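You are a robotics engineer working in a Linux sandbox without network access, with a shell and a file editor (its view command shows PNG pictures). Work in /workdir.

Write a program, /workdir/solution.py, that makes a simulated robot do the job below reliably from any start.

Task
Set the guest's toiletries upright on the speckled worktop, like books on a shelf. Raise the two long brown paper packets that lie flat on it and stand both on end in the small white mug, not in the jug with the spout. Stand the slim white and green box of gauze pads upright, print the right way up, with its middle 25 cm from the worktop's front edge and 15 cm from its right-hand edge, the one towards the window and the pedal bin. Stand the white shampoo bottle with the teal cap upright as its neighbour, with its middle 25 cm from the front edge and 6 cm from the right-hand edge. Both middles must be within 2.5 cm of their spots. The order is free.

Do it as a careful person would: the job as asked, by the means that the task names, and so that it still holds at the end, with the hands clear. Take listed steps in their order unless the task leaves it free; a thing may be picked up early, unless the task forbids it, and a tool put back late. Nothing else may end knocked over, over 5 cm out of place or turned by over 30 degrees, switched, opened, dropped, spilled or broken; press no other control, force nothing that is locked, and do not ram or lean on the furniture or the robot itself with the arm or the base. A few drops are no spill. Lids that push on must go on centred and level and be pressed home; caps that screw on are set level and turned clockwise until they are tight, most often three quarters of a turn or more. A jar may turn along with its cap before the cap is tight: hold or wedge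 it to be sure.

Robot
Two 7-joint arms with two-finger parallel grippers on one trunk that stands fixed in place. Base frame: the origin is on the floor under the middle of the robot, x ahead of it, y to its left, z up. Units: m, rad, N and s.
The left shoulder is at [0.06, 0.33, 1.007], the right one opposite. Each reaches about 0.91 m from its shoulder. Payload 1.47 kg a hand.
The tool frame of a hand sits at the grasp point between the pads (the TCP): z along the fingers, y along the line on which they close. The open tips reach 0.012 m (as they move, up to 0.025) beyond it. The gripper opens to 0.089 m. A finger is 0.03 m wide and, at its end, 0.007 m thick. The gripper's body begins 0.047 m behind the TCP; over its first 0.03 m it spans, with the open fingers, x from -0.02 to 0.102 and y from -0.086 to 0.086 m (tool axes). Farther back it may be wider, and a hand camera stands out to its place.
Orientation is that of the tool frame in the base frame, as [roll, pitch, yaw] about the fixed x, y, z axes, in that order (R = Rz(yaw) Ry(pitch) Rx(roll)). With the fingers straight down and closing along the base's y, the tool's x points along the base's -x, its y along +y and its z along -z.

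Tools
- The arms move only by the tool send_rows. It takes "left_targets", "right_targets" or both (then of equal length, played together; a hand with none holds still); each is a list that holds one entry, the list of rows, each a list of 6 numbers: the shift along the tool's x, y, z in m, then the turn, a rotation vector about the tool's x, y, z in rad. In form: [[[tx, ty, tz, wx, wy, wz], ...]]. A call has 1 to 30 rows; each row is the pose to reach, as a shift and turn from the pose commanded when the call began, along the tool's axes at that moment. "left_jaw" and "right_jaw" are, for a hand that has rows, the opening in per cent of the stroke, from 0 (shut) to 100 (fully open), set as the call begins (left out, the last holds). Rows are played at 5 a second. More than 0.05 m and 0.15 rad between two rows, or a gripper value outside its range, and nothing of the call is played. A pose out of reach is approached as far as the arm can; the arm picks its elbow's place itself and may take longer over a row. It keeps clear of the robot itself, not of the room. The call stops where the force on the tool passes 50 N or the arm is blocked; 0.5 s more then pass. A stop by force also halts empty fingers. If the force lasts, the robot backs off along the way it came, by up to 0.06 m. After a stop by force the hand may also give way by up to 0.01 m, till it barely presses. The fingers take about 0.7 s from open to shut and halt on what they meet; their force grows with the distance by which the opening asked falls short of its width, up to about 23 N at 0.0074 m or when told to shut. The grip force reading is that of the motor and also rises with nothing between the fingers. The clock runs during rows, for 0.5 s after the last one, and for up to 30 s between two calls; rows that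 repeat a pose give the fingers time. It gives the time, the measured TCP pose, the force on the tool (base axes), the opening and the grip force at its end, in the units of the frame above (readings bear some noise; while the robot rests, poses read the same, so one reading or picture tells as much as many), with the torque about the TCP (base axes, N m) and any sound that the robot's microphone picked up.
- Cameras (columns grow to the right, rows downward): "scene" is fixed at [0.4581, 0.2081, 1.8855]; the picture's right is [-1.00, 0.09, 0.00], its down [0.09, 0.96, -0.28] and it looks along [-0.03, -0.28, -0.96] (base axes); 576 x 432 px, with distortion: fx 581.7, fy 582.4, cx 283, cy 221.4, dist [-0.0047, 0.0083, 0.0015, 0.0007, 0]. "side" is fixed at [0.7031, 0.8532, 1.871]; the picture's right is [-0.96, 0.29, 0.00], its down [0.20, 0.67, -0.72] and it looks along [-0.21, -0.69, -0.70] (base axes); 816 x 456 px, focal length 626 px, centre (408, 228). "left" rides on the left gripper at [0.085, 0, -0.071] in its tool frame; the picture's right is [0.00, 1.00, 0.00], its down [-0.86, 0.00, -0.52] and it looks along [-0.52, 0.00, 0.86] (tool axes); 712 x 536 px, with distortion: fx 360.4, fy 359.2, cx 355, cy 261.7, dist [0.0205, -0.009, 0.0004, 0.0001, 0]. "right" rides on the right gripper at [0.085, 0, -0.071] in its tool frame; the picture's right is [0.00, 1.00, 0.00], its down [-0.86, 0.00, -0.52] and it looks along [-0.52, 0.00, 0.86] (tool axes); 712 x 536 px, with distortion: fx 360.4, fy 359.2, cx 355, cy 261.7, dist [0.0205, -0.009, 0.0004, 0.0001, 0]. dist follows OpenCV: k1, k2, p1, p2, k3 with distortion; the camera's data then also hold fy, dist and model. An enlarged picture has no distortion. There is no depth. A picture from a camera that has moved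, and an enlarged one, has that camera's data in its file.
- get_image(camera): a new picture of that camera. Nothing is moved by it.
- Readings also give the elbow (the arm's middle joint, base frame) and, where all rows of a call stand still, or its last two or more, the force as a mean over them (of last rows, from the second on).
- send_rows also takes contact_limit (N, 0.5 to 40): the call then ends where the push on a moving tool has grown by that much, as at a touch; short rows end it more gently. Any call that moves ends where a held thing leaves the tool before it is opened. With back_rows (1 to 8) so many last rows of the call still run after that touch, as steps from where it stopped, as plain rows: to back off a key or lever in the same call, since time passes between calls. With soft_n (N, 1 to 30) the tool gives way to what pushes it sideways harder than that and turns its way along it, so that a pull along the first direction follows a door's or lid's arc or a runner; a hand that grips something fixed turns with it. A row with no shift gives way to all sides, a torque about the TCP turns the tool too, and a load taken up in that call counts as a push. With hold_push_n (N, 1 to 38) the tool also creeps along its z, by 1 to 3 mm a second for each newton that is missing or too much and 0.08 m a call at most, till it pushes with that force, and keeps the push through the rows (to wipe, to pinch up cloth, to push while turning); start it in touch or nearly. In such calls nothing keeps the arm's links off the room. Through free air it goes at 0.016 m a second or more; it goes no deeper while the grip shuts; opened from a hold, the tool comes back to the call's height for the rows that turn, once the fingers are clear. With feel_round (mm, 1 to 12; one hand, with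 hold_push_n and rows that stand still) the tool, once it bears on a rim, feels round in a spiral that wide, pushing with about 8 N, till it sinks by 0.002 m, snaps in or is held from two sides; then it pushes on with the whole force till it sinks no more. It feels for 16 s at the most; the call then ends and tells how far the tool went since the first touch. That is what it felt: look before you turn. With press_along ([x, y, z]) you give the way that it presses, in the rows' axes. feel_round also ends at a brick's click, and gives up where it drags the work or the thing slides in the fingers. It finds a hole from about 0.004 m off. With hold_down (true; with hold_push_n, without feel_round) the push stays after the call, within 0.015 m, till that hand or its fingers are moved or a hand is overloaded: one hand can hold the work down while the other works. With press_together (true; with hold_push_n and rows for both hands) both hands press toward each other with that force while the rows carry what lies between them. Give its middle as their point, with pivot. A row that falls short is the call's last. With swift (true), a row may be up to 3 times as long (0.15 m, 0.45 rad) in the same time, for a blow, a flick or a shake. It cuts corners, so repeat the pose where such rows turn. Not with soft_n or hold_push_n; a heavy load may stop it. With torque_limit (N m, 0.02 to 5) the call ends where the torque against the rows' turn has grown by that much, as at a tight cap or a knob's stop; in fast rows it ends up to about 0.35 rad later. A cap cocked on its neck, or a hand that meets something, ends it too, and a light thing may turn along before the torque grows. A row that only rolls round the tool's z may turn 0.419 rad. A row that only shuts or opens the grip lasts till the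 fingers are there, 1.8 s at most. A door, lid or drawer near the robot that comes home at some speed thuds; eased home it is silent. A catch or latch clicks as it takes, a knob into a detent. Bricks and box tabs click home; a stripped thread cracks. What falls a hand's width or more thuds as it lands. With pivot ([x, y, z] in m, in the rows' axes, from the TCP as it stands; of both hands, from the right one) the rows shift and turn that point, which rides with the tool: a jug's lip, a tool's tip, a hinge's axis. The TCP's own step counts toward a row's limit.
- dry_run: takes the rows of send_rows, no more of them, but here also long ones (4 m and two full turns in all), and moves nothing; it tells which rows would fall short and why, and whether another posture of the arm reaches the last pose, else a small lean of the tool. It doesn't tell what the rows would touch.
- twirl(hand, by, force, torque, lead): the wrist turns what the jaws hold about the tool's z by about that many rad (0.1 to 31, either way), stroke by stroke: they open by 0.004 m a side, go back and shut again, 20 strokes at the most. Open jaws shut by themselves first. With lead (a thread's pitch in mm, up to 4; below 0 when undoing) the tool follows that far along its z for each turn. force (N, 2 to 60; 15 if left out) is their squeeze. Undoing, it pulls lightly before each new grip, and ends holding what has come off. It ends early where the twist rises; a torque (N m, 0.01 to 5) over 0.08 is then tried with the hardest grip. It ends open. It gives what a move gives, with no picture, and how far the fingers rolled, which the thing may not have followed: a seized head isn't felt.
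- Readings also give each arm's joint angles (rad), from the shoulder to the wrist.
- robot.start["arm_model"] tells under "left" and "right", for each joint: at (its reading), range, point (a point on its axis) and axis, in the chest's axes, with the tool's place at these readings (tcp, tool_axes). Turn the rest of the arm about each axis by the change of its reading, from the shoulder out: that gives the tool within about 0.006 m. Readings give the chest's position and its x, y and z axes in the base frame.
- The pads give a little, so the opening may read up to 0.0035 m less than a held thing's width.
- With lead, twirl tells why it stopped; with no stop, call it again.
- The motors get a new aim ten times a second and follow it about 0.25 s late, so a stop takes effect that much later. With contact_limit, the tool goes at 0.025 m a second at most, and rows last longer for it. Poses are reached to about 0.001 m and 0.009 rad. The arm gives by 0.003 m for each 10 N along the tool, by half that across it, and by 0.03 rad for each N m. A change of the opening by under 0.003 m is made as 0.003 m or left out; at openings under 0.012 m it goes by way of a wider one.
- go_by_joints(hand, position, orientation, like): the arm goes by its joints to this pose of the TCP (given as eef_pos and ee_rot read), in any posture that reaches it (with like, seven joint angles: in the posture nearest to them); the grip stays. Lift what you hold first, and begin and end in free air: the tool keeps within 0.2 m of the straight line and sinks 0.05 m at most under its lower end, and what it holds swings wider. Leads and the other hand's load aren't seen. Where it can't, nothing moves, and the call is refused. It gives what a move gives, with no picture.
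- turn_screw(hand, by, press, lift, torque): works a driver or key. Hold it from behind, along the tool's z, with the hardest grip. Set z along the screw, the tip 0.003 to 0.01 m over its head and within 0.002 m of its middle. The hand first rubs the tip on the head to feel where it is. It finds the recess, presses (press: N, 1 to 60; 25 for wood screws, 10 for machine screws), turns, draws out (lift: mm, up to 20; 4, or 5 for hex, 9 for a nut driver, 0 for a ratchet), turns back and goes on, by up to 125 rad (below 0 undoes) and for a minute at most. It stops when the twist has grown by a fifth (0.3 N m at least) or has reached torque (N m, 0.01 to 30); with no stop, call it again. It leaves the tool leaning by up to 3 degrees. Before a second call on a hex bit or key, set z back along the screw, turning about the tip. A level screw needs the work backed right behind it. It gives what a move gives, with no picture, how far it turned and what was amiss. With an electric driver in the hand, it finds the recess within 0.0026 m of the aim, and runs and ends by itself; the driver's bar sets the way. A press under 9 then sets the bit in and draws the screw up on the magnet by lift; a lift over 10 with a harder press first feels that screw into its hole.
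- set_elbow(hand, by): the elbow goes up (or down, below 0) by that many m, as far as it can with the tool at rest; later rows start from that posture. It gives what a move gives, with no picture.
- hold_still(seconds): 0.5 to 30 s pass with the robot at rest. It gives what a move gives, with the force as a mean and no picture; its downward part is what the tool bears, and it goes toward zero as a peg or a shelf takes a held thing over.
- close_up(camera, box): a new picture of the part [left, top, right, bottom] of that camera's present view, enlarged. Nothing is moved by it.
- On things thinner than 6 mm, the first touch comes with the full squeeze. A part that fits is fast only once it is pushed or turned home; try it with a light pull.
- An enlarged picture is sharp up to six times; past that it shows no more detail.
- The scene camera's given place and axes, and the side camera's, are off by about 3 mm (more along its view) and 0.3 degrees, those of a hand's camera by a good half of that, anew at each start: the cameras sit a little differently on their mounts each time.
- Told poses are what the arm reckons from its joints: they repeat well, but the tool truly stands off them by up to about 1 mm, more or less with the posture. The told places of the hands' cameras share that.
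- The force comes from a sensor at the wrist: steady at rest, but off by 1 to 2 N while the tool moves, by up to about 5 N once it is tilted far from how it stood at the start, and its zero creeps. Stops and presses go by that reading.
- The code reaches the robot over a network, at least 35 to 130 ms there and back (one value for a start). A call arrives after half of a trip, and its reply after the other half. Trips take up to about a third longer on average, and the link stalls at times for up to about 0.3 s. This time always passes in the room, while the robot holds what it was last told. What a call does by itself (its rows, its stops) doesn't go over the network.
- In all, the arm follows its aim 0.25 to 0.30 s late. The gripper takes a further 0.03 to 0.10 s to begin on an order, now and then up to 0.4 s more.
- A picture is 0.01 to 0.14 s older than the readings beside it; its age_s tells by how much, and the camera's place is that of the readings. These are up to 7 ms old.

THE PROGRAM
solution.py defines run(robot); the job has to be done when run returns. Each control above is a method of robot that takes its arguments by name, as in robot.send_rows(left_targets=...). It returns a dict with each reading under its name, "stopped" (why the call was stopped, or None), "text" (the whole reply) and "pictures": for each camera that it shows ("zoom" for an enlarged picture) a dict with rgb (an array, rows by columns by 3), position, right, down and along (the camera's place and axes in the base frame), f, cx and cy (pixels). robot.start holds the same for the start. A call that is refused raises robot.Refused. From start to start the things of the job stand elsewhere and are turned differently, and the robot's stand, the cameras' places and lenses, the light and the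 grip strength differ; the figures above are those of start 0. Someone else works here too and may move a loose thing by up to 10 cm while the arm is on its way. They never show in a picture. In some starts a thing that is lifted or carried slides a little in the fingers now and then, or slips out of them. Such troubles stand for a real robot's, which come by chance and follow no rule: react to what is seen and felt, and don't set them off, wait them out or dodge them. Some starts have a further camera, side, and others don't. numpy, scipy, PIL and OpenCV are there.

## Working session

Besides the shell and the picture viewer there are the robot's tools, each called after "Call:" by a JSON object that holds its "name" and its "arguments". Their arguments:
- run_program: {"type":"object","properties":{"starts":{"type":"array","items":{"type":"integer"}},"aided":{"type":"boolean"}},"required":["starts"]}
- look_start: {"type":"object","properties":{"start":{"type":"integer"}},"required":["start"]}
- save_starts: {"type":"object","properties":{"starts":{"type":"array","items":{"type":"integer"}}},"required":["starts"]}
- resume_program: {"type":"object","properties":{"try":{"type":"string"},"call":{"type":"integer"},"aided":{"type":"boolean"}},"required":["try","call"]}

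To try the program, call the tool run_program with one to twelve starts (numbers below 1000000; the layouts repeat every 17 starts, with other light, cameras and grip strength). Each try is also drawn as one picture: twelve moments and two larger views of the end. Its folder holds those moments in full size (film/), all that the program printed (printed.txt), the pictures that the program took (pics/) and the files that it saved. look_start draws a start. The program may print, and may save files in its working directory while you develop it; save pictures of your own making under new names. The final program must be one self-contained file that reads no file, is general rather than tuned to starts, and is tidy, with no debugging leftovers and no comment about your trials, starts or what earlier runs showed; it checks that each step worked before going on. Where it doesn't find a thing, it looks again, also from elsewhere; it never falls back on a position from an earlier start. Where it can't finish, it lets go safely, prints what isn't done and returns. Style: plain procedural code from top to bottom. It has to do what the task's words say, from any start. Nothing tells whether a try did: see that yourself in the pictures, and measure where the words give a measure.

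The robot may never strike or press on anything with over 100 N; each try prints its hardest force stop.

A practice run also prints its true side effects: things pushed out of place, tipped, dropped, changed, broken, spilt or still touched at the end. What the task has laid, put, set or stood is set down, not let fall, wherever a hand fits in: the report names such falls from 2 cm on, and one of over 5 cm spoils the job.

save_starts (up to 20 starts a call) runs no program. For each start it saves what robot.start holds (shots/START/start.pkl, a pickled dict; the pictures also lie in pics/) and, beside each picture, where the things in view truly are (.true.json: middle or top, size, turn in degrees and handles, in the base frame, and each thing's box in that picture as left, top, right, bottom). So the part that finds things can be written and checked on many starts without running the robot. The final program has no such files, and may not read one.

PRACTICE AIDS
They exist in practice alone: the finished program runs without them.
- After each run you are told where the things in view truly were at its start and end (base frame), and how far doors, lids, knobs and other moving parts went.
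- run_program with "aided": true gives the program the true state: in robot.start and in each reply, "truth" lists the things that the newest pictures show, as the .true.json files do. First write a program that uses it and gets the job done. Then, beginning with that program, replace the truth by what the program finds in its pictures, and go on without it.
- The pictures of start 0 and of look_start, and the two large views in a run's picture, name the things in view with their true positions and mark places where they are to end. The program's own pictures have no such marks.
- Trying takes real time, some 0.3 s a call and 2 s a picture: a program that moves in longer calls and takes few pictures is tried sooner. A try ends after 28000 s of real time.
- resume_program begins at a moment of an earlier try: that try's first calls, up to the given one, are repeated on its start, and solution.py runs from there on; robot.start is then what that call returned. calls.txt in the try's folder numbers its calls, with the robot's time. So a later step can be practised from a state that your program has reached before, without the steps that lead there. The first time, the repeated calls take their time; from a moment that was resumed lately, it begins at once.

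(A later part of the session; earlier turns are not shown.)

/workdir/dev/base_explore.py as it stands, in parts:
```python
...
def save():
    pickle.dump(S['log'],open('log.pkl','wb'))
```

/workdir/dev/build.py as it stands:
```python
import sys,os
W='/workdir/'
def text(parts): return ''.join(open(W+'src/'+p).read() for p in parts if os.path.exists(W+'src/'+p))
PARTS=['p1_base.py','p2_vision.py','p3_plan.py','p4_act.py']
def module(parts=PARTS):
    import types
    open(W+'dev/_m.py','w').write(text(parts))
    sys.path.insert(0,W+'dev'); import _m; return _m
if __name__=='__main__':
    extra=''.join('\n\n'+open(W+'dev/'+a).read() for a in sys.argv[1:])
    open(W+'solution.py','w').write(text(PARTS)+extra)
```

Call:
{"name": "run_program", "arguments": {"starts": [120,121,122,123,124,125,126,127,128]}}

```text
start 120: the program ran to its end; ended at 340 s after 196 calls; force stops 0; side effects: none; picture: runs/024_start120/film.png
truly, at the start (base frame, m): dental kit packet middle [0.41, 0.16, 0.776], turned -90.0 degrees; mug middle [0.601, 0.028, 0.817], turned 177.0 degrees; comb packet middle [0.561, -0.089, 0.774], turned -80.0 degrees; shampoo bottle middle [0.433, -0.184, 0.867], turned -90.0 degrees; wash cupboard worktop top [0.559, -0.012, 0.77], turned -90.0 degrees; box of gauze pads middle [0.404, 0.002, 0.822], turned 0.0 degrees; shampoo bottle flip lid middle [0.433, -0.184, 0.97], turned to -0.0 degrees (shut 0.0, open 150.0); white jug middle [0.4, 0.292, 0.843], turned -60.0 degrees; lid middle [0.75, 0.05, 1.036], turned -90.0 degrees; kettle lid middle [0.661, 0.33, 0.985], turned to -0.0 degrees (shut 0.0, open 82.0); kettle switch middle [0.563, 0.278, 0.808], turned to 0.0 degrees (shut 0.0, open 14.0); sponge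 middle [0.515, 0.3, 0.786]
truly, at the end (base frame, m): dental kit packet middle [0.592, 0.02, 0.874], turned 108.0 degrees; mug middle [0.601, 0.028, 0.817], turned 177.0 degrees; comb packet middle [0.644, 0.034, 0.859], turned 103.0 degrees; shampoo bottle middle [0.537, -0.165, 0.867], turned -178.0 degrees; wash cupboard worktop top [0.559, -0.012, 0.77], turned -90.0 degrees; box of gauze pads middle [0.528, -0.081, 0.822], turned -1.0 degrees; shampoo bottle flip lid middle [0.537, -0.165, 0.97], turned to -0.0 degrees (shut 0.0, open 150.0); white jug middle [0.4, 0.292, 0.843], turned -60.0 degrees; kettle lid middle [0.661, 0.33, 0.985], turned to -0.0 degrees (shut 0.0, open 82.0)
truly, parts that move: shampoo bottle flip lid turns from 0 (shut) to 150 (open) degrees: -0 at the start, -0 to -0 on the way, -0 at the end; kettle lid turns from 0 (shut) to 82 (open) degrees: -0 at the start, -0 to -0 on the way, -0 at the end; kettle switch turns from 0 (shut) to 14 (open) degrees: 0 at the start, 0 to 0 on the way, 0 at the end; spray bottle trigger turns from 0 (shut) to 20 (open) degrees: -0 at the start, -0 to -0 on the way, -0 at the end; shower gel bottle flip lid turns from 0 (shut) to 150 (open) degrees: -0 at the start, -0 to -0 on the way, -0 at the end; wash cupboard drawer slides from 0 (shut) to 415 (open) mm: 0 at the start, 0 to 0 on the way, 0 at the end; top drawer unit drawer slides from 0 (shut) to 415 (open) mm: 0 at the start, 0 to 0 on the way, 0 at the end
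Both packets stand in the mug, box and bottle on their spots.

start 121: the program ran to its end; ended at 281 s after 166 calls; force stops 0; side effects: none; picture: runs/024_start121/film.png
truly, at the start (base frame, m): dental kit packet middle [0.375, 0.14, 0.776], turned 83.0 degrees; mug middle [0.56, 0.11, 0.817], turned -155.0 degrees; comb packet middle [0.374, 0.001, 0.774], turned 88.0 degrees; shampoo bottle middle [0.434, -0.175, 0.867], turned -90.0 degrees; wash cupboard worktop top [0.559, -0.012, 0.77], turned -90.0 degrees; box of gauze pads middle [0.407, -0.052, 0.822], turned 0.0 degrees; shampoo bottle flip lid middle [0.434, -0.175, 0.97], turned to -0.0 degrees (shut 0.0, open 150.0); white jug middle [0.4, 0.292, 0.843], turned -60.0 degrees; lid middle [0.75, 0.05, 1.036], turned -90.0 degrees; kettle lid middle [0.661, 0.329, 0.985], turned to -0.0 degrees (shut 0.0, open 82.0); kettle switch middle [0.563, 0.277, 0.808], turned to 0.0 degrees (shut 0.0, open 14.0); sponge middle [0.515, 0.3, 0.786]; kettle middle [0.66, 0.301, 0.884], turned -90.0 degrees; laundry detergent middle [0.75, 0.05, 0.911], turned -90.0 degrees
truly, at the end (base frame, m): dental kit packet middle [0.605, 0.124, 0.874], turned -75.0 degrees; mug middle [0.56, 0.11, 0.817], turned -154.0 degrees; comb packet middle [0.549, 0.115, 0.872], turned -76.0 degrees; shampoo bottle middle [0.534, -0.184, 0.867], turned -145.0 degrees; wash cupboard worktop top [0.559, -0.012, 0.77], turned -90.0 degrees; box of gauze pads middle [0.535, -0.091, 0.822], turned 0.0 degrees; shampoo bottle flip lid middle [0.534, -0.184, 0.97], turned to -0.0 degrees (shut 0.0, open 150.0); white jug middle [0.4, 0.292, 0.843], turned -60.0 degrees; kettle lid middle [0.661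, 0.329, 0.985], turned to -0.0 degrees (shut 0.0, open 82.0)
truly, parts that move: shampoo bottle flip lid turns from 0 (shut) to 150 (open) degrees: -0 at the start, -0 to -0 on the way, -0 at the end; kettle lid turns from 0 (shut) to 82 (open) degrees: -0 at the start, -0 to -0 on the way, -0 at the end; kettle switch turns from 0 (shut) to 14 (open) degrees: 0 at the start, 0 to 0 on the way, 0 at the end; spray bottle trigger turns from 0 (shut) to 20 (open) degrees: -0 at the start, -0 to -0 on the way, -0 at the end; shower gel bottle flip lid turns from 0 (shut) to 150 (open) degrees: -0 at the start, -0 to -0 on the way, -0 at the end; wash cupboard drawer slides from 0 (shut) to 415 (open) mm: 0 at the start, 0 to 0 on the way, 0 at the end; top drawer unit drawer slides from 0 (shut) to 415 (open) mm: 0 at the start, 0 to 0 on the way, 0 at the end
Both packets stand in the mug, box and bottle on their spots.

start 122: the program ran to its end; ended at 457 s after 265 calls; force stops 0; side effects: none; picture: runs/024_start122/film.png
truly, at the start (base frame, m): dental kit packet middle [0.46, 0.21, 0.776], turned -90.0 degrees; mug middle [0.686, 0.076, 0.817], turned -84.0 degrees; comb packet middle [0.524, 0.051, 0.774], turned -177.0 degrees; shampoo bottle middle [0.373, -0.109, 0.867], turned -90.0 degrees; wash cupboard worktop top [0.609, 0.038, 0.77], turned -90.0 degrees; box of gauze pads middle [0.451, 0.112, 0.822], turned 0.0 degrees; shampoo bottle flip lid middle [0.373, -0.109, 0.97], turned to -0.0 degrees (shut 0.0, open 150.0); white jug middle [0.45, 0.342, 0.843], turned -60.0 degrees; kettle lid middle [0.711, 0.379, 0.985], turned to -0.0 degrees (shut 0.0, open 82.0)
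truly, at the end (base frame, m): dental kit packet middle [0.709, 0.11, 0.874], turned 122.0 degrees; mug middle [0.686, 0.076, 0.817], turned -83.0 degrees; comb packet middle [0.655, 0.086, 0.872], turned -77.0 degrees; shampoo bottle middle [0.574, -0.131, 0.867], turned -180.0 degrees; wash cupboard worktop top [0.609, 0.038, 0.77], turned -90.0 degrees; box of gauze pads middle [0.576, -0.036, 0.822], turned -1.0 degrees; shampoo bottle flip lid middle [0.573, -0.131, 0.97], turned to -0.0 degrees (shut 0.0, open 150.0); white jug middle [0.45, 0.342, 0.843], turned -60.0 degrees; kettle lid middle [0.711, 0.379, 0.985], turned to -0.0 degrees (shut 0.0, open 82.0)
truly, parts that move: shampoo bottle flip lid turns from 0 (shut) to 150 (open) degrees: -0 at the start, -0 to -0 on the way, -0 at the end; kettle lid turns from 0 (shut) to 82 (open) degrees: -0 at the start, -0 to -0 on the way, -0 at the end; kettle switch turns from 0 (shut) to 14 (open) degrees: 0 at the start, 0 to 0 on the way, 0 at the end; shower gel bottle flip lid turns from 0 (shut) to 150 (open) degrees: -0 at the start, -0 to -0 on the way, -0 at the end; wash cupboard drawer slides from 0 (shut) to 415 (open) mm: 0 at the start, 0 to 0 on the way, 0 at the end; top drawer unit drawer slides from 0 (shut) to 415 (open) mm: 0 at the start, 0 to 0 on the way, 0 at the end
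Both packets stand in the mug, box and bottle on their spots.

start 123: the program ran to its end; ended at 295 s after 164 calls; force stops 0; side effects: none; picture: runs/024_start123/film.png
truly, at the start (base frame, m): dental kit packet middle [0.46, 0.16, 0.776], turned -90.0 degrees; mug middle [0.674, 0.027, 0.817], turned -170.0 degrees; comb packet middle [0.515, -0.148, 0.774], turned 147.0 degrees; shampoo bottle middle [0.387, -0.184, 0.867], turned -90.0 degrees; wash cupboard worktop top [0.609, -0.012, 0.77], turned -90.0 degrees; box of gauze pads middle [0.438, -0.031, 0.822], turned 0.0 degrees; shampoo bottle flip lid middle [0.387, -0.184, 0.97], turned to -0.0 degrees (shut 0.0, open 150.0); white jug middle [0.45, 0.292, 0.843], turned -60.0 degrees; kettle lid middle [0.711, 0.33, 0.985], turned to -0.0 degrees (shut 0.0, open 82.0); kettle switch middle [0.613, 0.278, 0.808], turned to 0.0 degrees (shut 0.0, open 14.0); sponge middle [0.565, 0.3, 0.786]; lid middle [0.8, 0.05, 1.036], turned -90.0 degrees
truly, at the end (base frame, m): dental kit packet middle [0.72, 0.039, 0.874], turned 106.0 degrees; mug middle [0.674, 0.027, 0.817], turned -170.0 degrees; comb packet middle [0.665, 0.026, 0.872], turned -76.0 degrees; shampoo bottle middle [0.581, -0.181, 0.867], turned -178.0 degrees; wash cupboard worktop top [0.609, -0.012, 0.77], turned -90.0 degrees; box of gauze pads middle [0.576, -0.079, 0.822], turned -1.0 degrees; shampoo bottle flip lid middle [0.581, -0.18, 0.97], turned to -0.0 degrees (shut 0.0, open 150.0); white jug middle [0.45, 0.292, 0.843], turned -60.0 degrees; kettle lid middle [0.711, 0.33, 0.985], turned to -0.0 degrees (shut 0.0, open 82.0)
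truly, parts that move: shampoo bottle flip lid turns from 0 (shut) to 150 (open) degrees: -0 at the start, -0 to -0 on the way, -0 at the end; kettle lid turns from 0 (shut) to 82 (open) degrees: -0 at the start, -0 to -0 on the way, -0 at the end; kettle switch turns from 0 (shut) to 14 (open) degrees: 0 at the start, 0 to 0 on the way, 0 at the end; shower gel bottle flip lid turns from 0 (shut) to 150 (open) degrees: -0 at the start, -0 to -0 on the way, -0 at the end; wash cupboard drawer slides from 0 (shut) to 415 (open) mm: 0 at the start, 0 to 0 on the way, 0 at the end; top drawer unit drawer slides from 0 (shut) to 415 (open) mm: 0 at the start, 0 to 0 on the way, 0 at the end
Both packets stand in the mug, box and bottle on their spots.

start 124: the program ran to its end; ended at 284 s after 167 calls; force stops 0; side effects: none; picture: runs/024_start124/film.png
truly, at the start (base frame, m): dental kit packet middle [0.445, 0.102, 0.776], turned -91.0 degrees; mug middle [0.661, -0.006, 0.817], turned 18.0 degrees; comb packet middle [0.46, 0.01, 0.774], turned -90.0 degrees; shampoo bottle middle [0.466, -0.204, 0.867], turned -90.0 degrees; wash cupboard worktop top [0.609, -0.062, 0.77], turned -90.0 degrees; box of gauze pads middle [0.467, -0.045, 0.822], turned 0.0 degrees; shampoo bottle flip lid middle [0.466, -0.204, 0.97], turned to -0.0 degrees (shut 0.0, open 150.0); white jug middle [0.45, 0.242, 0.843], turned -60.0 degrees; kettle lid middle [0.711, 0.279, 0.985], turned to -0.0 degrees (shut 0.0, open 82.0)
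truly, at the end (base frame, m): dental kit packet middle [0.615, -0.015, 0.874], turned 98.0 degrees; mug middle [0.661, -0.006, 0.817], turned 18.0 degrees; comb packet middle [0.673, -0.005, 0.872], turned 102.0 degrees; shampoo bottle middle [0.584, -0.229, 0.867], turned -178.0 degrees; wash cupboard worktop top [0.609, -0.062, 0.77], turned -90.0 degrees; box of gauze pads middle [0.584, -0.139, 0.822], turned -2.0 degrees; shampoo bottle flip lid middle [0.584, -0.228, 0.97], turned to -0.0 degrees (shut 0.0, open 150.0); white jug middle [0.45, 0.242, 0.843], turned -60.0 degrees; kettle lid middle [0.711, 0.279, 0.985], turned to -0.0 degrees (shut 0.0, open 82.0)
truly, parts that move: shampoo bottle flip lid turns from 0 (shut) to 150 (open) degrees: -0 at the start, -0 to -0 on the way, -0 at the end; kettle lid turns from 0 (shut) to 82 (open) degrees: -0 at the start, -0 to -0 on the way, -0 at the end; kettle switch turns from 0 (shut) to 14 (open) degrees: 0 at the start, 0 to 0 on the way, 0 at the end; shower gel bottle flip lid turns from 0 (shut) to 150 (open) degrees: -0 at the start, -0 to -0 on the way, -0 at the end; wash cupboard drawer slides from 0 (shut) to 415 (open) mm: 0 at the start, 0 to 0 on the way, 0 at the end; top drawer unit drawer slides from 0 (shut) to 415 (open) mm: 0 at the start, 0 to 0 on the way, 0 at the end
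Both packets stand in the mug, box and bottle on their spots.

start 125: the program ran to its end; ended at 439 s after 250 calls; force stops 0; side effects: none; picture: runs/024_start125/film.png
truly, at the start (base frame, m): dental kit packet middle [0.46, 0.16, 0.776], turned -90.0 degrees; mug middle [0.673, 0.1, 0.817], turned -175.0 degrees; comb packet middle [0.404, 0.044, 0.774], turned 131.0 degrees; shampoo bottle middle [0.483, -0.15, 0.867], turned -90.0 degrees; wash cupboard worktop top [0.609, -0.012, 0.77], turned -90.0 degrees; box of gauze pads middle [0.426, -0.081, 0.822], turned 0.0 degrees; shampoo bottle flip lid middle [0.483, -0.15, 0.97], turned to -0.0 degrees (shut 0.0, open 150.0); white jug middle [0.45, 0.292, 0.843], turned -60.0 degrees; kettle lid middle [0.711, 0.329, 0.985], turned to -0.0 degrees (shut 0.0, open 82.0); lid middle [0.8, 0.05, 1.036], turned -90.0 degrees; kettle switch middle [0.613, 0.277, 0.808], turned to 0.0 degrees (shut 0.0, open 14.0); sponge middle [0.565, 0.3, 0.786]
truly, at the end (base frame, m): dental kit packet middle [0.665, 0.092, 0.874], turned 116.0 degrees; mug middle [0.673, 0.1, 0.817], turned -175.0 degrees; comb packet middle [0.72, 0.103, 0.872], turned -92.0 degrees; shampoo bottle middle [0.581, -0.18, 0.867], turned -174.0 degrees; wash cupboard worktop top [0.609, -0.012, 0.77], turned -90.0 degrees; box of gauze pads middle [0.6, -0.092, 0.822], turned 0.0 degrees; shampoo bottle flip lid middle [0.581, -0.179, 0.97], turned to -0.0 degrees (shut 0.0, open 150.0); white jug middle [0.45, 0.292, 0.843], turned -60.0 degrees; kettle lid middle [0.711, 0.329, 0.985], turned to -0.0 degrees (shut 0.0, open 82.0)
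truly, parts that move: shampoo bottle flip lid turns from 0 (shut) to 150 (open) degrees: -0 at the start, -0 to -0 on the way, -0 at the end; kettle lid turns from 0 (shut) to 82 (open) degrees: -0 at the start, -0 to -0 on the way, -0 at the end; kettle switch turns from 0 (shut) to 14 (open) degrees: 0 at the start, 0 to 0 on the way, 0 at the end; shower gel bottle flip lid turns from 0 (shut) to 150 (open) degrees: -0 at the start, -0 to -0 on the way, -0 at the end; wash cupboard drawer slides from 0 (shut) to 415 (open) mm: 0 at the start, 0 to 0 on the way, 0 at the end; top drawer unit drawer slides from 0 (shut) to 415 (open) mm: 0 at the start, 0 to 0 on the way, 0 at the end; spray bottle trigger turns from 0 (shut) to 20 (open) degrees: -0 at the start, -0 to -0 on the way, -0 at the end; second drawer unit drawer slides from 0 (shut) to 415 (open) mm: 0 at the start, 0 to 0 on the way, 0 at the end
Both packets stand in the mug, box and bottle on their spots.

start 126: the program ran to its end; ended at 538 s after 261 calls; force stops 0; side effects: shampoo tipped; shampoo on the floor; picture: runs/024_start126/film.png
truly, at the start (base frame, m): dental kit packet middle [0.46, 0.16, 0.776], turned -90.0 degrees; mug middle [0.668, 0.121, 0.817], turned 1.0 degrees; comb packet middle [0.488, 0.029, 0.774], turned -180.0 degrees; shampoo bottle middle [0.357, -0.183, 0.867], turned -90.0 degrees; wash cupboard worktop top [0.609, -0.012, 0.77], turned -90.0 degrees; box of gauze pads middle [0.417, -0.119, 0.822], turned 0.0 degrees; shampoo bottle flip lid middle [0.357, -0.183, 0.97], turned to -0.0 degrees (shut 0.0, open 150.0); white jug middle [0.45, 0.292, 0.843], turned -60.0 degrees; kettle lid middle [0.711, 0.329, 0.985], turned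 to -0.0 degrees (shut 0.0, open 82.0)
truly, at the end (base frame, m): dental kit packet middle [0.63, 0.1, 0.874], turned 136.0 degrees; mug middle [0.668, 0.121, 0.817], turned 1.0 degrees; comb packet middle [0.679, 0.13, 0.871], turned 106.0 degrees; shampoo bottle middle [0.559, -0.237, 0.023], turned 125.0 degrees; wash cupboard worktop top [0.609, -0.012, 0.77], turned -90.0 degrees; box of gauze pads middle [0.585, -0.092, 0.822], turned -179.0 degrees; white jug middle [0.45, 0.292, 0.843], turned -60.0 degrees; kettle lid middle [0.711, 0.329, 0.985], turned to -0.0 degrees (shut 0.0, open 82.0)
truly, parts that move: shampoo bottle flip lid turns from 0 (shut) to 150 (open) degrees: -0 at the start, -0 to -0 on the way, 0 at the end; kettle lid turns from 0 (shut) to 82 (open) degrees: -0 at the start, -0 to -0 on the way, -0 at the end; kettle switch turns from 0 (shut) to 14 (open) degrees: 0 at the start, 0 to 0 on the way, 0 at the end; shower gel bottle flip lid turns from 0 (shut) to 150 (open) degrees: -0 at the start, -0 to -0 on the way, -0 at the end; wash cupboard drawer slides from 0 (shut) to 415 (open) mm: 0 at the start, 0 to 0 on the way, 0 at the end; top drawer unit drawer slides from 0 (shut) to 415 (open) mm: 0 at the start, 0 to 0 on the way, 0 at the end; second drawer unit drawer slides from 0 (shut) to 415 (open) mm: 0 at the start, 0 to 0 on the way, 0 at the end
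Not done: bottle

start 127: the program ran to its end; ended at 345 s after 196 calls; force stops 0; side effects: none; picture: runs/024_start127/film.png
truly, at the start (base frame, m): dental kit packet middle [0.46, 0.16, 0.776], turned -90.0 degrees; mug middle [0.646, 0.029, 0.817], turned 118.0 degrees; comb packet middle [0.426, 0.003, 0.774], turned -98.0 degrees; shampoo bottle middle [0.501, -0.157, 0.867], turned -90.0 degrees; wash cupboard worktop top [0.609, -0.012, 0.77], turned -90.0 degrees; box of gauze pads middle [0.434, -0.079, 0.822], turned 0.0 degrees; shampoo bottle flip lid middle [0.501, -0.157, 0.97], turned to -0.0 degrees (shut 0.0, open 150.0); white jug middle [0.45, 0.292, 0.843], turned -60.0 degrees; kettle lid middle [0.711, 0.329, 0.985], turned to -0.0 degrees (shut 0.0, open 82.0); kettle switch middle [0.613, 0.277, 0.808], turned to 0.0 degrees (shut 0.0, open 14.0); lid middle [0.8, 0.05, 1.036], turned -90.0 degrees; sponge middle [0.565, 0.3, 0.786]
truly, at the end (base frame, m): dental kit packet middle [0.625, 0.006, 0.874], turned 105.0 degrees; mug middle [0.645, 0.029, 0.817], turned 118.0 degrees; comb packet middle [0.683, 0.012, 0.872], turned -89.0 degrees; shampoo bottle middle [0.576, -0.178, 0.867], turned -179.0 degrees; wash cupboard worktop top [0.609, -0.012, 0.77], turned -90.0 degrees; box of gauze pads middle [0.593, -0.093, 0.823], turned 1.0 degrees; shampoo bottle flip lid middle [0.575, -0.178, 0.97], turned to -0.0 degrees (shut 0.0, open 150.0); white jug middle [0.45, 0.292, 0.843], turned -60.0 degrees; kettle lid middle [0.711, 0.329, 0.985], turned to -0.0 degrees (shut 0.0, open 82.0)
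truly, parts that move: shampoo bottle flip lid turns from 0 (shut) to 150 (open) degrees: -0 at the start, -0 to -0 on the way, -0 at the end; kettle lid turns from 0 (shut) to 82 (open) degrees: -0 at the start, -0 to -0 on the way, -0 at the end; kettle switch turns from 0 (shut) to 14 (open) degrees: 0 at the start, 0 to 0 on the way, 0 at the end; shower gel bottle flip lid turns from 0 (shut) to 150 (open) degrees: -0 at the start, -0 to -0 on the way, -0 at the end; wash cupboard drawer slides from 0 (shut) to 415 (open) mm: 0 at the start, 0 to 0 on the way, 0 at the end; top drawer unit drawer slides from 0 (shut) to 415 (open) mm: 0 at the start, 0 to 0 on the way, 0 at the end; spray bottle trigger turns from 0 (shut) to 20 (open) degrees: -0 at the start, -0 to -0 on the way, -0 at the end
Both packets stand in the mug, box and bottle on their spots.

start 128: the program ran to its end; ended at 290 s after 168 calls; force stops 0; side effects: none; picture: runs/024_start128/film.png
truly, at the start (base frame, m): dental kit packet middle [0.41, 0.21, 0.776], turned -90.0 degrees; mug middle [0.64, 0.06, 0.817], turned 87.0 degrees; comb packet middle [0.392, 0.122, 0.774], turned 106.0 degrees; shampoo bottle middle [0.408, -0.111, 0.867], turned -90.0 degrees; wash cupboard worktop top [0.559, 0.038, 0.77], turned -90.0 degrees; box of gauze pads middle [0.402, -0.002, 0.822], turned 0.0 degrees; shampoo bottle flip lid middle [0.408, -0.111, 0.97], turned to -0.0 degrees (shut 0.0, open 150.0); white jug middle [0.4, 0.342, 0.843], turned -60.0 degrees; kettle lid middle [0.661, 0.379, 0.985], turned to -0.0 degrees (shut 0.0, open 82.0); kettle switch middle [0.563, 0.327, 0.808], turned to 0.0 degrees (shut 0.0, open 14.0); sponge middle [0.515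, 0.35, 0.786]; lid middle [0.75, 0.1, 1.036], turned -90.0 degrees; kettle middle [0.66, 0.351, 0.884], turned -90.0 degrees; laundry detergent middle [0.75, 0.1, 0.911], turned -90.0 degrees; kettle base middle [0.66, 0.383, 0.781], turned -90.0 degrees; shower gel bottle flip lid middle [0.75, -0.15, 0.95], turned to -0.0 degrees (shut 0.0, open 150.0)
truly, at the end (base frame, m): dental kit packet middle [0.666, 0.053, 0.874], turned 109.0 degrees; mug middle [0.64, 0.06, 0.817], turned 86.0 degrees; comb packet middle [0.608, 0.045, 0.871], turned -95.0 degrees; shampoo bottle middle [0.534, -0.132, 0.867], turned 180.0 degrees; wash cupboard worktop top [0.559, 0.038, 0.77], turned -90.0 degrees; box of gauze pads middle [0.528, -0.031, 0.822], turned 0.0 degrees; shampoo bottle flip lid middle [0.534, -0.132, 0.97], turned to -0.0 degrees (shut 0.0, open 150.0); white jug middle [0.4, 0.342, 0.843], turned -60.0 degrees; kettle lid middle [0.661, 0.379, 0.985], turned to -0.0 degrees (shut 0.0, open 82.0)
truly, parts that move: shampoo bottle flip lid turns from 0 (shut) to 150 (open) degrees: -0 at the start, -0 to -0 on the way, -0 at the end; kettle lid turns from 0 (shut) to 82 (open) degrees: -0 at the start, -0 to -0 on the way, -0 at the end; kettle switch turns from 0 (shut) to 14 (open) degrees: 0 at the start, 0 to 0 on the way, 0 at the end; shower gel bottle flip lid turns from 0 (shut) to 150 (open) degrees: -0 at the start, -0 to -0 on the way, -0 at the end; wash cupboard drawer slides from 0 (shut) to 415 (open) mm: 0 at the start, 0 to 0 on the way, 0 at the end; top drawer unit drawer slides from 0 (shut) to 415 (open) mm: 0 at the start, 0 to 0 on the way, 0 at the end; second drawer unit drawer slides from 0 (shut) to 415 (open) mm: 0 at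 the start, 0 to 0 on the way, 0 at the end
Both packets stand in the mug, box and bottle on their spots.
```

View /workdir/runs/024_start126/film.png

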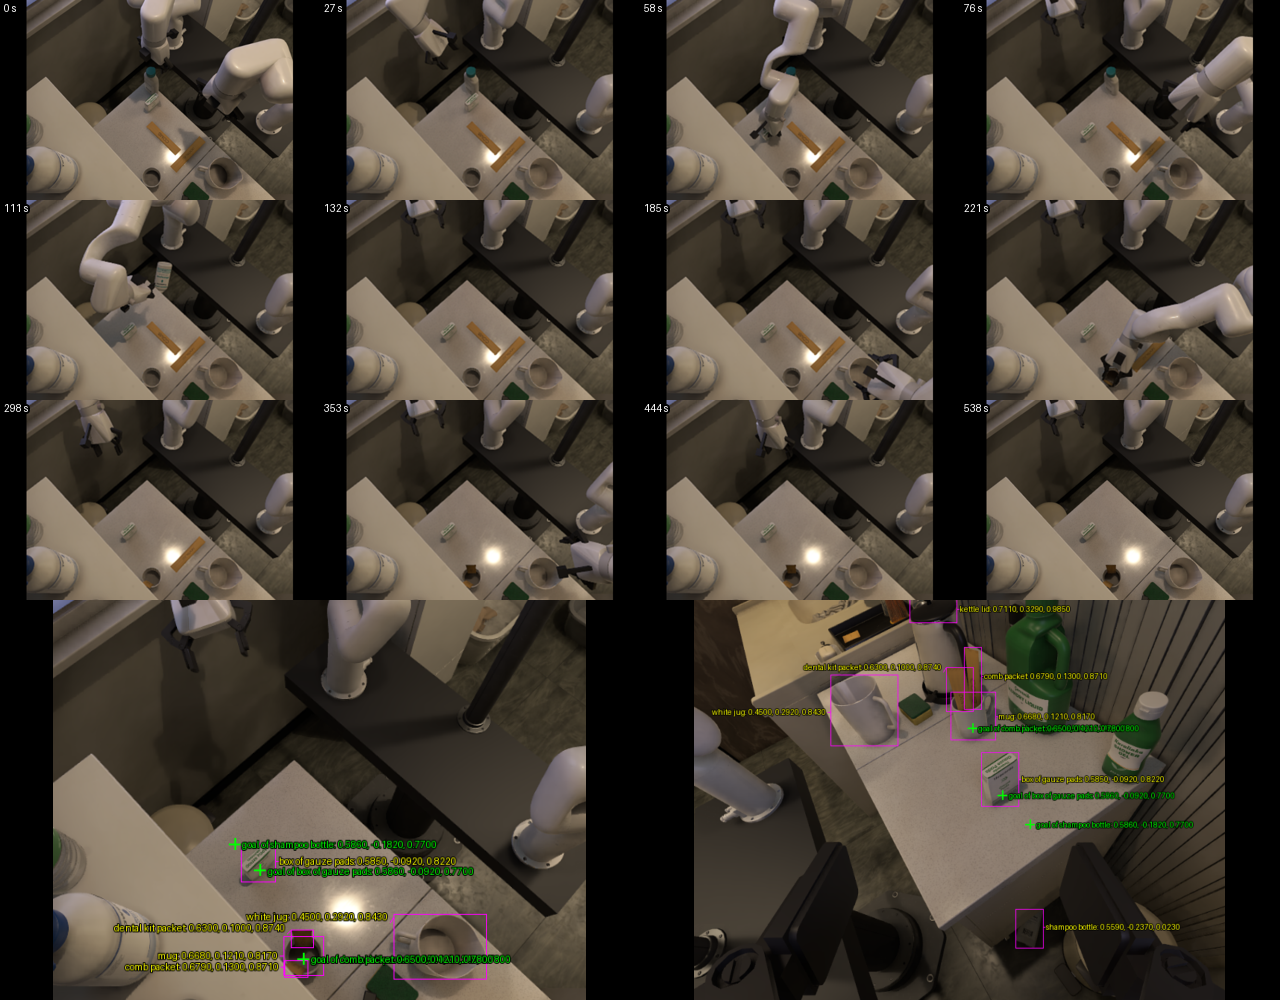

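```bash
cd /workdir/runs/024_start126; ls . film; ls pics | head -100; head -90 calls.txt | cut -c1-200
```

```text
.:
calls.txt
film
film.png
pics
printed.txt
solution.py

film:
00_0s.png
01_27s.png
02_58s.png
03_76s.png
04_111s.png
05_132s.png
06_185s.png
07_221s.png
08_298s.png
09_353s.png
10_444s.png
11_538s.png
000_left.json
000_left.png
000_right.json
000_right.png
000_scene.json
000_scene.png
000_side.json
000_side.png
004_zoom.json
004_zoom.png
007_zoom.json
007_zoom.png
010_zoom.json
010_zoom.png
013_zoom.json
013_zoom.png
018_zoom.json
018_zoom.png
019_zoom.json
019_zoom.png
022_zoom.json
022_zoom.png
023_zoom.json
023_zoom.png
027_zoom.json
027_zoom.png
028_zoom.json
028_zoom.png
031_zoom.json
031_zoom.png
032_zoom.json
032_zoom.png
036_zoom.json
036_zoom.png
037_zoom.json
037_zoom.png
041_zoom.json
041_zoom.png
042_zoom.json
042_zoom.png
048_zoom.json
048_zoom.png
052_zoom.json
052_zoom.png
056_zoom.json
056_zoom.png
059_zoom.json
059_zoom.png
063_zoom.json
063_zoom.png
064_zoom.json
064_zoom.png
066_zoom.json
066_zoom.png
067_zoom.json
067_zoom.png
071_zoom.json
071_zoom.png
072_zoom.json
072_zoom.png
076_zoom.json
076_zoom.png
077_zoom.json
077_zoom.png
086_zoom.json
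086_zoom.png
089_zoom.json
089_zoom.png
093_zoom.json
093_zoom.png
097_zoom.json
097_zoom.png
101_zoom.json
101_zoom.png
104_zoom.json
104_zoom.png
110_zoom.json
110_zoom.png
114_zoom.json
114_zoom.png
120_zoom.json
120_zoom.png
121_zoom.json
121_zoom.png
123_zoom.json
123_zoom.png
124_zoom.json
124_zoom.png
128_zoom.json
128_zoom.png
129_zoom.json
129_zoom.png
132_zoom.json
132_zoom.png
133_zoom.json
133_zoom.png
137_zoom.json
137_zoom.png
138_zoom.json
138_zoom.png
1 2.5 s go_by_joints
2 5.0 s go_by_joints
3 5.1 s close_up
4 7.5 s go_by_joints
5 9.7 s go_by_joints
6 9.8 s close_up
7 14.0 s go_by_joints
8 14.0 s close_up
9 16.1 s go_by_joints
10 18.2 s go_by_joints
11 18.2 s close_up
12 26.9 s go_by_joints
13 29.0 s go_by_joints
14 31.4 s send_rows
15 31.4 s close_up
16 31.6 s close_up
17 34.4 s send_rows
18 34.5 s close_up
19 34.6 s close_up
20 36.1 s send_rows
21 40.3 s send_rows
22 40.3 s close_up
23 40.4 s close_up
24 42.9 s send_rows
25 44.2 s send_rows
26 44.3 s close_up
27 44.4 s close_up
28 51.2 s send_rows
29 53.0 s send_rows
30 53.1 s close_up
31 53.2 s close_up
32 55.0 s send_rows
33 57.8 s send_rows
34 57.9 s close_up
35 58.0 s close_up
36 60.4 s send_rows
37 63.6 s send_rows
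38 65.6 s send_rows
39 67.3 s go_by_joints
40 67.4 s close_up
41 69.4 s go_by_joints
42 71.4 s go_by_joints
43 71.5 s close_up
44 73.8 s go_by_joints
45 76.0 s go_by_joints
46 76.1 s close_up
47 78.3 s go_by_joints
48 80.5 s go_by_joints
49 80.6 s close_up
50 91.3 s go_by_joints
51 92.8 s send_rows
52 92.9 s close_up
53 93.0 s close_up
54 95.5 s send_rows
55 95.6 s close_up
56 95.7 s close_up
57 97.1 s send_rows
58 101.2 s send_rows
59 101.3 s close_up
60 101.4 s close_up
61 103.8 s send_rows
62 105.2 s send_rows
63 105.3 s close_up
64 105.4 s close_up
65 110.9 s send_rows
66 112.7 s send_rows
67 114.5 s send_rows
68 116.0 s send_rows
69 117.6 s go_by_joints
70 119.1 s go_by_joints
71 119.2 s close_up
72 121.2 s go_by_joints
73 123.1 s go_by_joints
74 123.2 s close_up
75 125.5 s go_by_joints
76 127.7 s go_by_joints
77 127.8 s close_up
78 130.0 s go_by_joints
79 132.2 s go_by_joints
80 132.3 s close_up
81 144.2 s go_by_joints
82 146.5 s go_by_joints
83 146.6 s close_up
84 148.5 s go_by_joints
85 150.3 s go_by_joints
86 150.4 s close_up
87 152.1 s go_by_joints
88 154.2 s go_by_joints
89 156.3 s go_by_joints
90 158.3 s go_by_joints
```

```bash
cd /workdir/runs/024_start126; python -c "
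from PIL import Image
ims=[Image.open(f'pics/{n}_zoom.png').convert('RGB').resize((600,452)) for n in ('063','064','066','067','071','072','076','077')]
ims.append(Image.open('film/04_111s.png').convert('RGB').resize((600,452)))
W=Image.new('RGB',(1800,1356))
for i,im in enumerate(ims): W.paste(im,((i%3)*600,(i//3)*452))
W.save('/tmp/a.png')
"; cat pics/076_zoom.json pics/077_zoom.json
```

```text
{"position": [0.3666, 0.4587, 1.3202], "right": [-0.9272, -0.3738, 0.0236], "down": [-0.3154, 0.7453, -0.5876], "along": [0.2021, -0.5522, -0.8089], "f": 418.7, "cx": 375.9, "cy": 303.0, "age_s": 0.018}{"position": [0.3676, -0.3007, 0.9222], "right": [-0.9956, -0.0939, -0.0046], "down": [-0.0269, 0.2382, 0.9708], "along": [-0.09, 0.9666, -0.2398], "f": 364.0, "cx": 355.0, "cy": 263.3, "age_s": 0.018}
```

View /tmp/a.png

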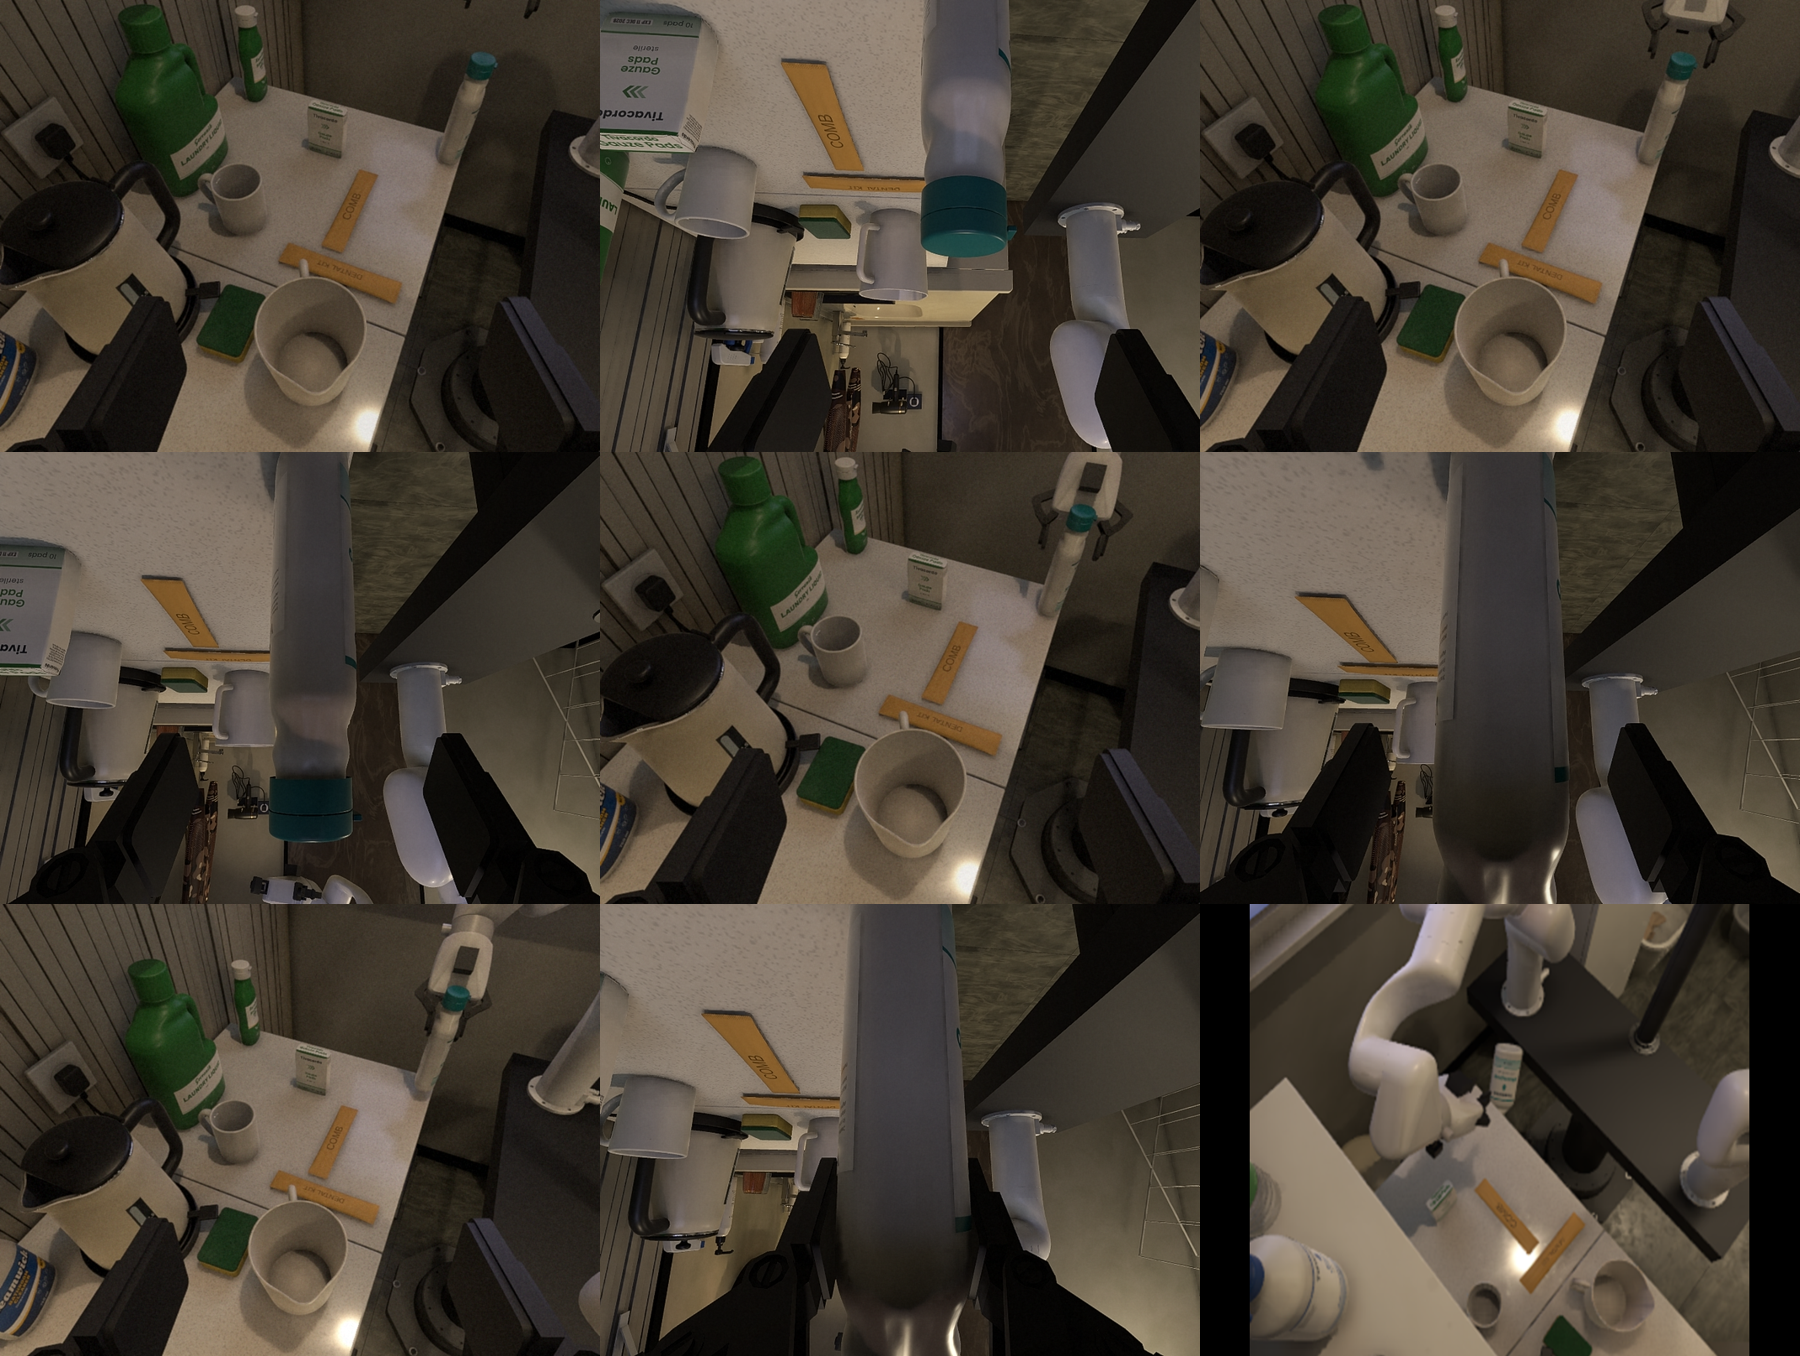

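```bash
cd /workdir/dev; cat hook.py; python build.py hook.py; python -c "
from PIL import Image
Image.open('/workdir/runs/024_start126/film/04_111s.png').resize((1280,960)).save('/tmp/a.png')"
```

```text
# ---- development hook
import pickle as _pk, time as _tm
np.set_printoptions(precision=3, suppress=True, linewidth=200)
_LOG = []; _TR = {}; _LINES = []; _D = {}
_NAMES = {'comb packet': 'packet 1', 'dental kit packet': 'packet 2', 'mug': 'mug', 'box of gauze pads': 'box', 'shampoo bottle': 'bottle', 'white jug': 'jug'}
def _say(*a): _LINES.append(' '.join(str(x) for x in a))
class _Spy:
    def __init__(self, r): self.r = r; self.start = r.start; self.Refused = r.Refused; self.n = 0; self.note(r.start)
    def note(self, out):
        for t in out.get('truth') or []:
            if t['name'] in _NAMES and t['centre'][2] < 1.3: _TR[t['name']] = t
        _D['truth'] = out.get('truth')
    def __getattr__(self, k):
        def f(**kw):
            self.n += 1
            try: out = getattr(self.r, k)(**kw)
            except self.Refused as e:
                _say('  REFUSED', k, e); raise
            self.note(out)
            if out.get('stopped'): _say('  stop', self.n, k, out['stopped'][:75], '|', [out[h + '_eef_pos'] for h in HANDS if h + '_targets' in kw or kw.get('hand') == h])
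            if k == 'go_by_joints':
                e = np.abs(np.array(out[kw['hand'] + '_joint angles']) - kw['like']).max()
                if e > 0.2: _say('  joints off', kw['hand'], np.array(kw['like']), out[kw['hand'] + '_joint angles'])
            return out
        return f
_take_view = take_view
def take_view(S, hand):
    v = _take_view(S, hand); v['hand'] = hand; v['truth'] = _D['truth']; v['call'] = S['robot'].n
    return v
def _record(S, views, search):
    import copy
    e = {'views': [{k: (cv2.imencode('.png', x)[1] if k == 'rgb' else x) for k, x in v.items() if k in ('pose', 'f', 'centre', 'size', 'rgb', 'robot', 'hand', 'truth', 'call')} for v in views],
         'search': search, 'things': copy.deepcopy(S['things']), 'held': S['held'], 'top': S['top'].copy(), 'truth': copy.deepcopy(_TR),
         'now': {k: v for k, v in S['now'].items() if k not in ('pictures', 'text', 'truth', 'arm_model')}}
    _LOG.append(e); return e
def _true_pose(n, t):
    c = np.array(t['centre'], float); R = turn(np.radians(t['yaw']) * Z)
    if n.startswith('packet'): R = R @ turn(-np.pi / 2 * X)
    if n == 'mug': c = c - 0.019 * R[:, 0]
    if n == 'jug': c = c - 0.0205 * R[:, 0]
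    if n == 'bottle': c = c + 0.005 * Z
    return pose(c, R)
_next_move = next_move
def next_move(S):
    t = _tm.process_time(); p = _next_move(S)
    if p:
        g = p['grasp']; a = g['thing'] @ g['on']; e = p['place'] @ g['on']
        az = lambda T: np.degrees(np.arctan2(T[1, 2], T[0, 2])); tl = lambda T: np.degrees(np.arccos(-T[2, 2])) * (1 if T[2, 0] >= 0 else -1)
        _say(f"PLAN call {S['robot'].n} {p['name']}:{p['hand']} az{az(a):.0f}/{tl(a):.0f}->{az(e):.0f}/{tl(e):.0f} spare={p['spare']} {_tm.process_time()-t:.0f}s")
    else: _say('PLAN none')
    _D.setdefault('plans', []).append((p['name'] + ('*' if p['spare'] else '')) if p else 'none')
    return p
_take = take
def take(S, plan):
    r = _take(S, plan); h = plan['hand']; _say(' take', r, S['now'][h + '_opening'], S['now'][h + '_grasp_force'], 'call', S['robot'].n)
    if not r: _D['plans'][-1] += '(x)'
    return r
_set_down = set_down
def set_down(S, hand, tool):
    r = _set_down(S, hand, tool); _say(' set_down', r, 'dz %.4f' % (tool_of(S, hand)[2, 3] - tool[2, 3]), 'F', S['now'][hand + '_wrist_force'], 'open', S['now'][hand + '_opening'], 'call', S['robot'].n); return r
_stands_well = stands_well
def stands_well(S, name, place, slack):
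    r = _stands_well(S, name, place, slack); T = S['things'][name]
    if not r: _D['plans'][-1] += '(again)'
    _say(' stands_well', r, 'bottom %.4f' % (T[2, 3] - half_height(name, T) - 0.77), 'off', np.round(apart(T, place), 3)); return r
def _report(S, e, tag):
    import copy; e['after'] = copy.deepcopy(S['things']); out = []
    for n in THINGS:
        if n not in S['things']: out.append(n + ':NONE'); continue
        T = S['things'][n]; f = S['fits'].get(n); held = bool(S['held']) and S['held'][0] == n; x = ''
        if n in e['things'] and not e['search'] and apart(T, e['things'][n])[0] > 0.008: x += ' MOVED%.0f' % (1000 * apart(T, e['things'][n])[0])
        c = [np.linalg.norm(_true_pose(m, _TR[k])[:3, 3] - T[:3, 3]) * 1000 for k, m in _NAMES.items() if k in _TR and kind_of(m) == kind_of(n)]
        if c and (min(c) > 6 or held): x += ' err%.0f' % min(c)
        if e['search'] and (T[2, 2] < 0.99 if n not in PACKETS else abs(T[2, 1]) < 0.99): x += ' lean%.0f' % np.degrees(np.arccos(min(1, abs(T[2, 2])))) + ('in' if n in PACKETS and in_mug(S, n) else '')
        if f and (f['score'] < SCORES[kind_of(n)][1] or x): x += ' (%.2f,%d)' % (f['score'], f['shown'])
        if x: out.append(('H:' if held else '') + n + x)
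    _say('  ', tag, len(_LOG) - 1, 'call', S['robot'].n, ' | '.join(out))
_FITS = []
_best_fit = best_fit
def best_fit(*a, **k):
    r = _best_fit(*a, **k); _FITS.append(r); return r
_search = search
def search(S, views, name, others):
    r = _search(S, views, name, others); S.setdefault('fits', {})[name] = {'shown': 0, **r}; return r
_follow_held = follow_held
def follow_held(S, views):
    _FITS.clear(); _follow_held(S, views); S['fits'][S['held'][0]] = _FITS[0]
_follow_resting = follow_resting
def follow_resting(S, views, name, T):
    _FITS.clear(); r = _follow_resting(S, views, name, T)
    if _FITS: S['fits'][name] = _FITS[0]
    return r
_find_things = find_things
def find_things(S, views):
    e = _record(S, views, True); S['fits'] = {}; _find_things(S, views); _report(S, e, 'S%d' % len(views))
    if len(views) > 4: _D.setdefault('plans', []).append('<more views>')
_follow_things = follow_things
def follow_things(S, views):
    e = _record(S, views, False); S['fits'] = {}; g = _follow_things(S, views); _report(S, e, 'w' + (' GONE ' + str(g) if g else ''))
    if g: _D['plans'][-1] += '(gone %s)' % g[0]
    return g
_holds = holds
def holds(S, hand, name, width):
    r = _holds(S, hand, name, width)
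    if not r: _say(' not held', name, S['now'][hand + '_opening']); _D['plans'][-1] += '(lost)'
    return r
_run = run
def run(robot):
    spy = _Spy(robot); t = _tm.process_time()
    try: _run(spy)
    finally:
        _pk.dump({'log': _LOG, 'start': {k: v for k, v in robot.start.items() if k != 'pictures'}}, open('log.pkl', 'wb'))
        open('notes.txt', 'w').write('\n'.join(_LINES) + '\n')
        end = _LOG[-1].get('after', {})
        print(_D.get('plans'), 'cpu %.0f' % (_tm.process_time() - t), 'looks', len(_LOG), 'leans', [int(np.degrees(np.arccos(min(1, abs(end[n][2, 2]))))) for n in PACKETS if n in end])
```

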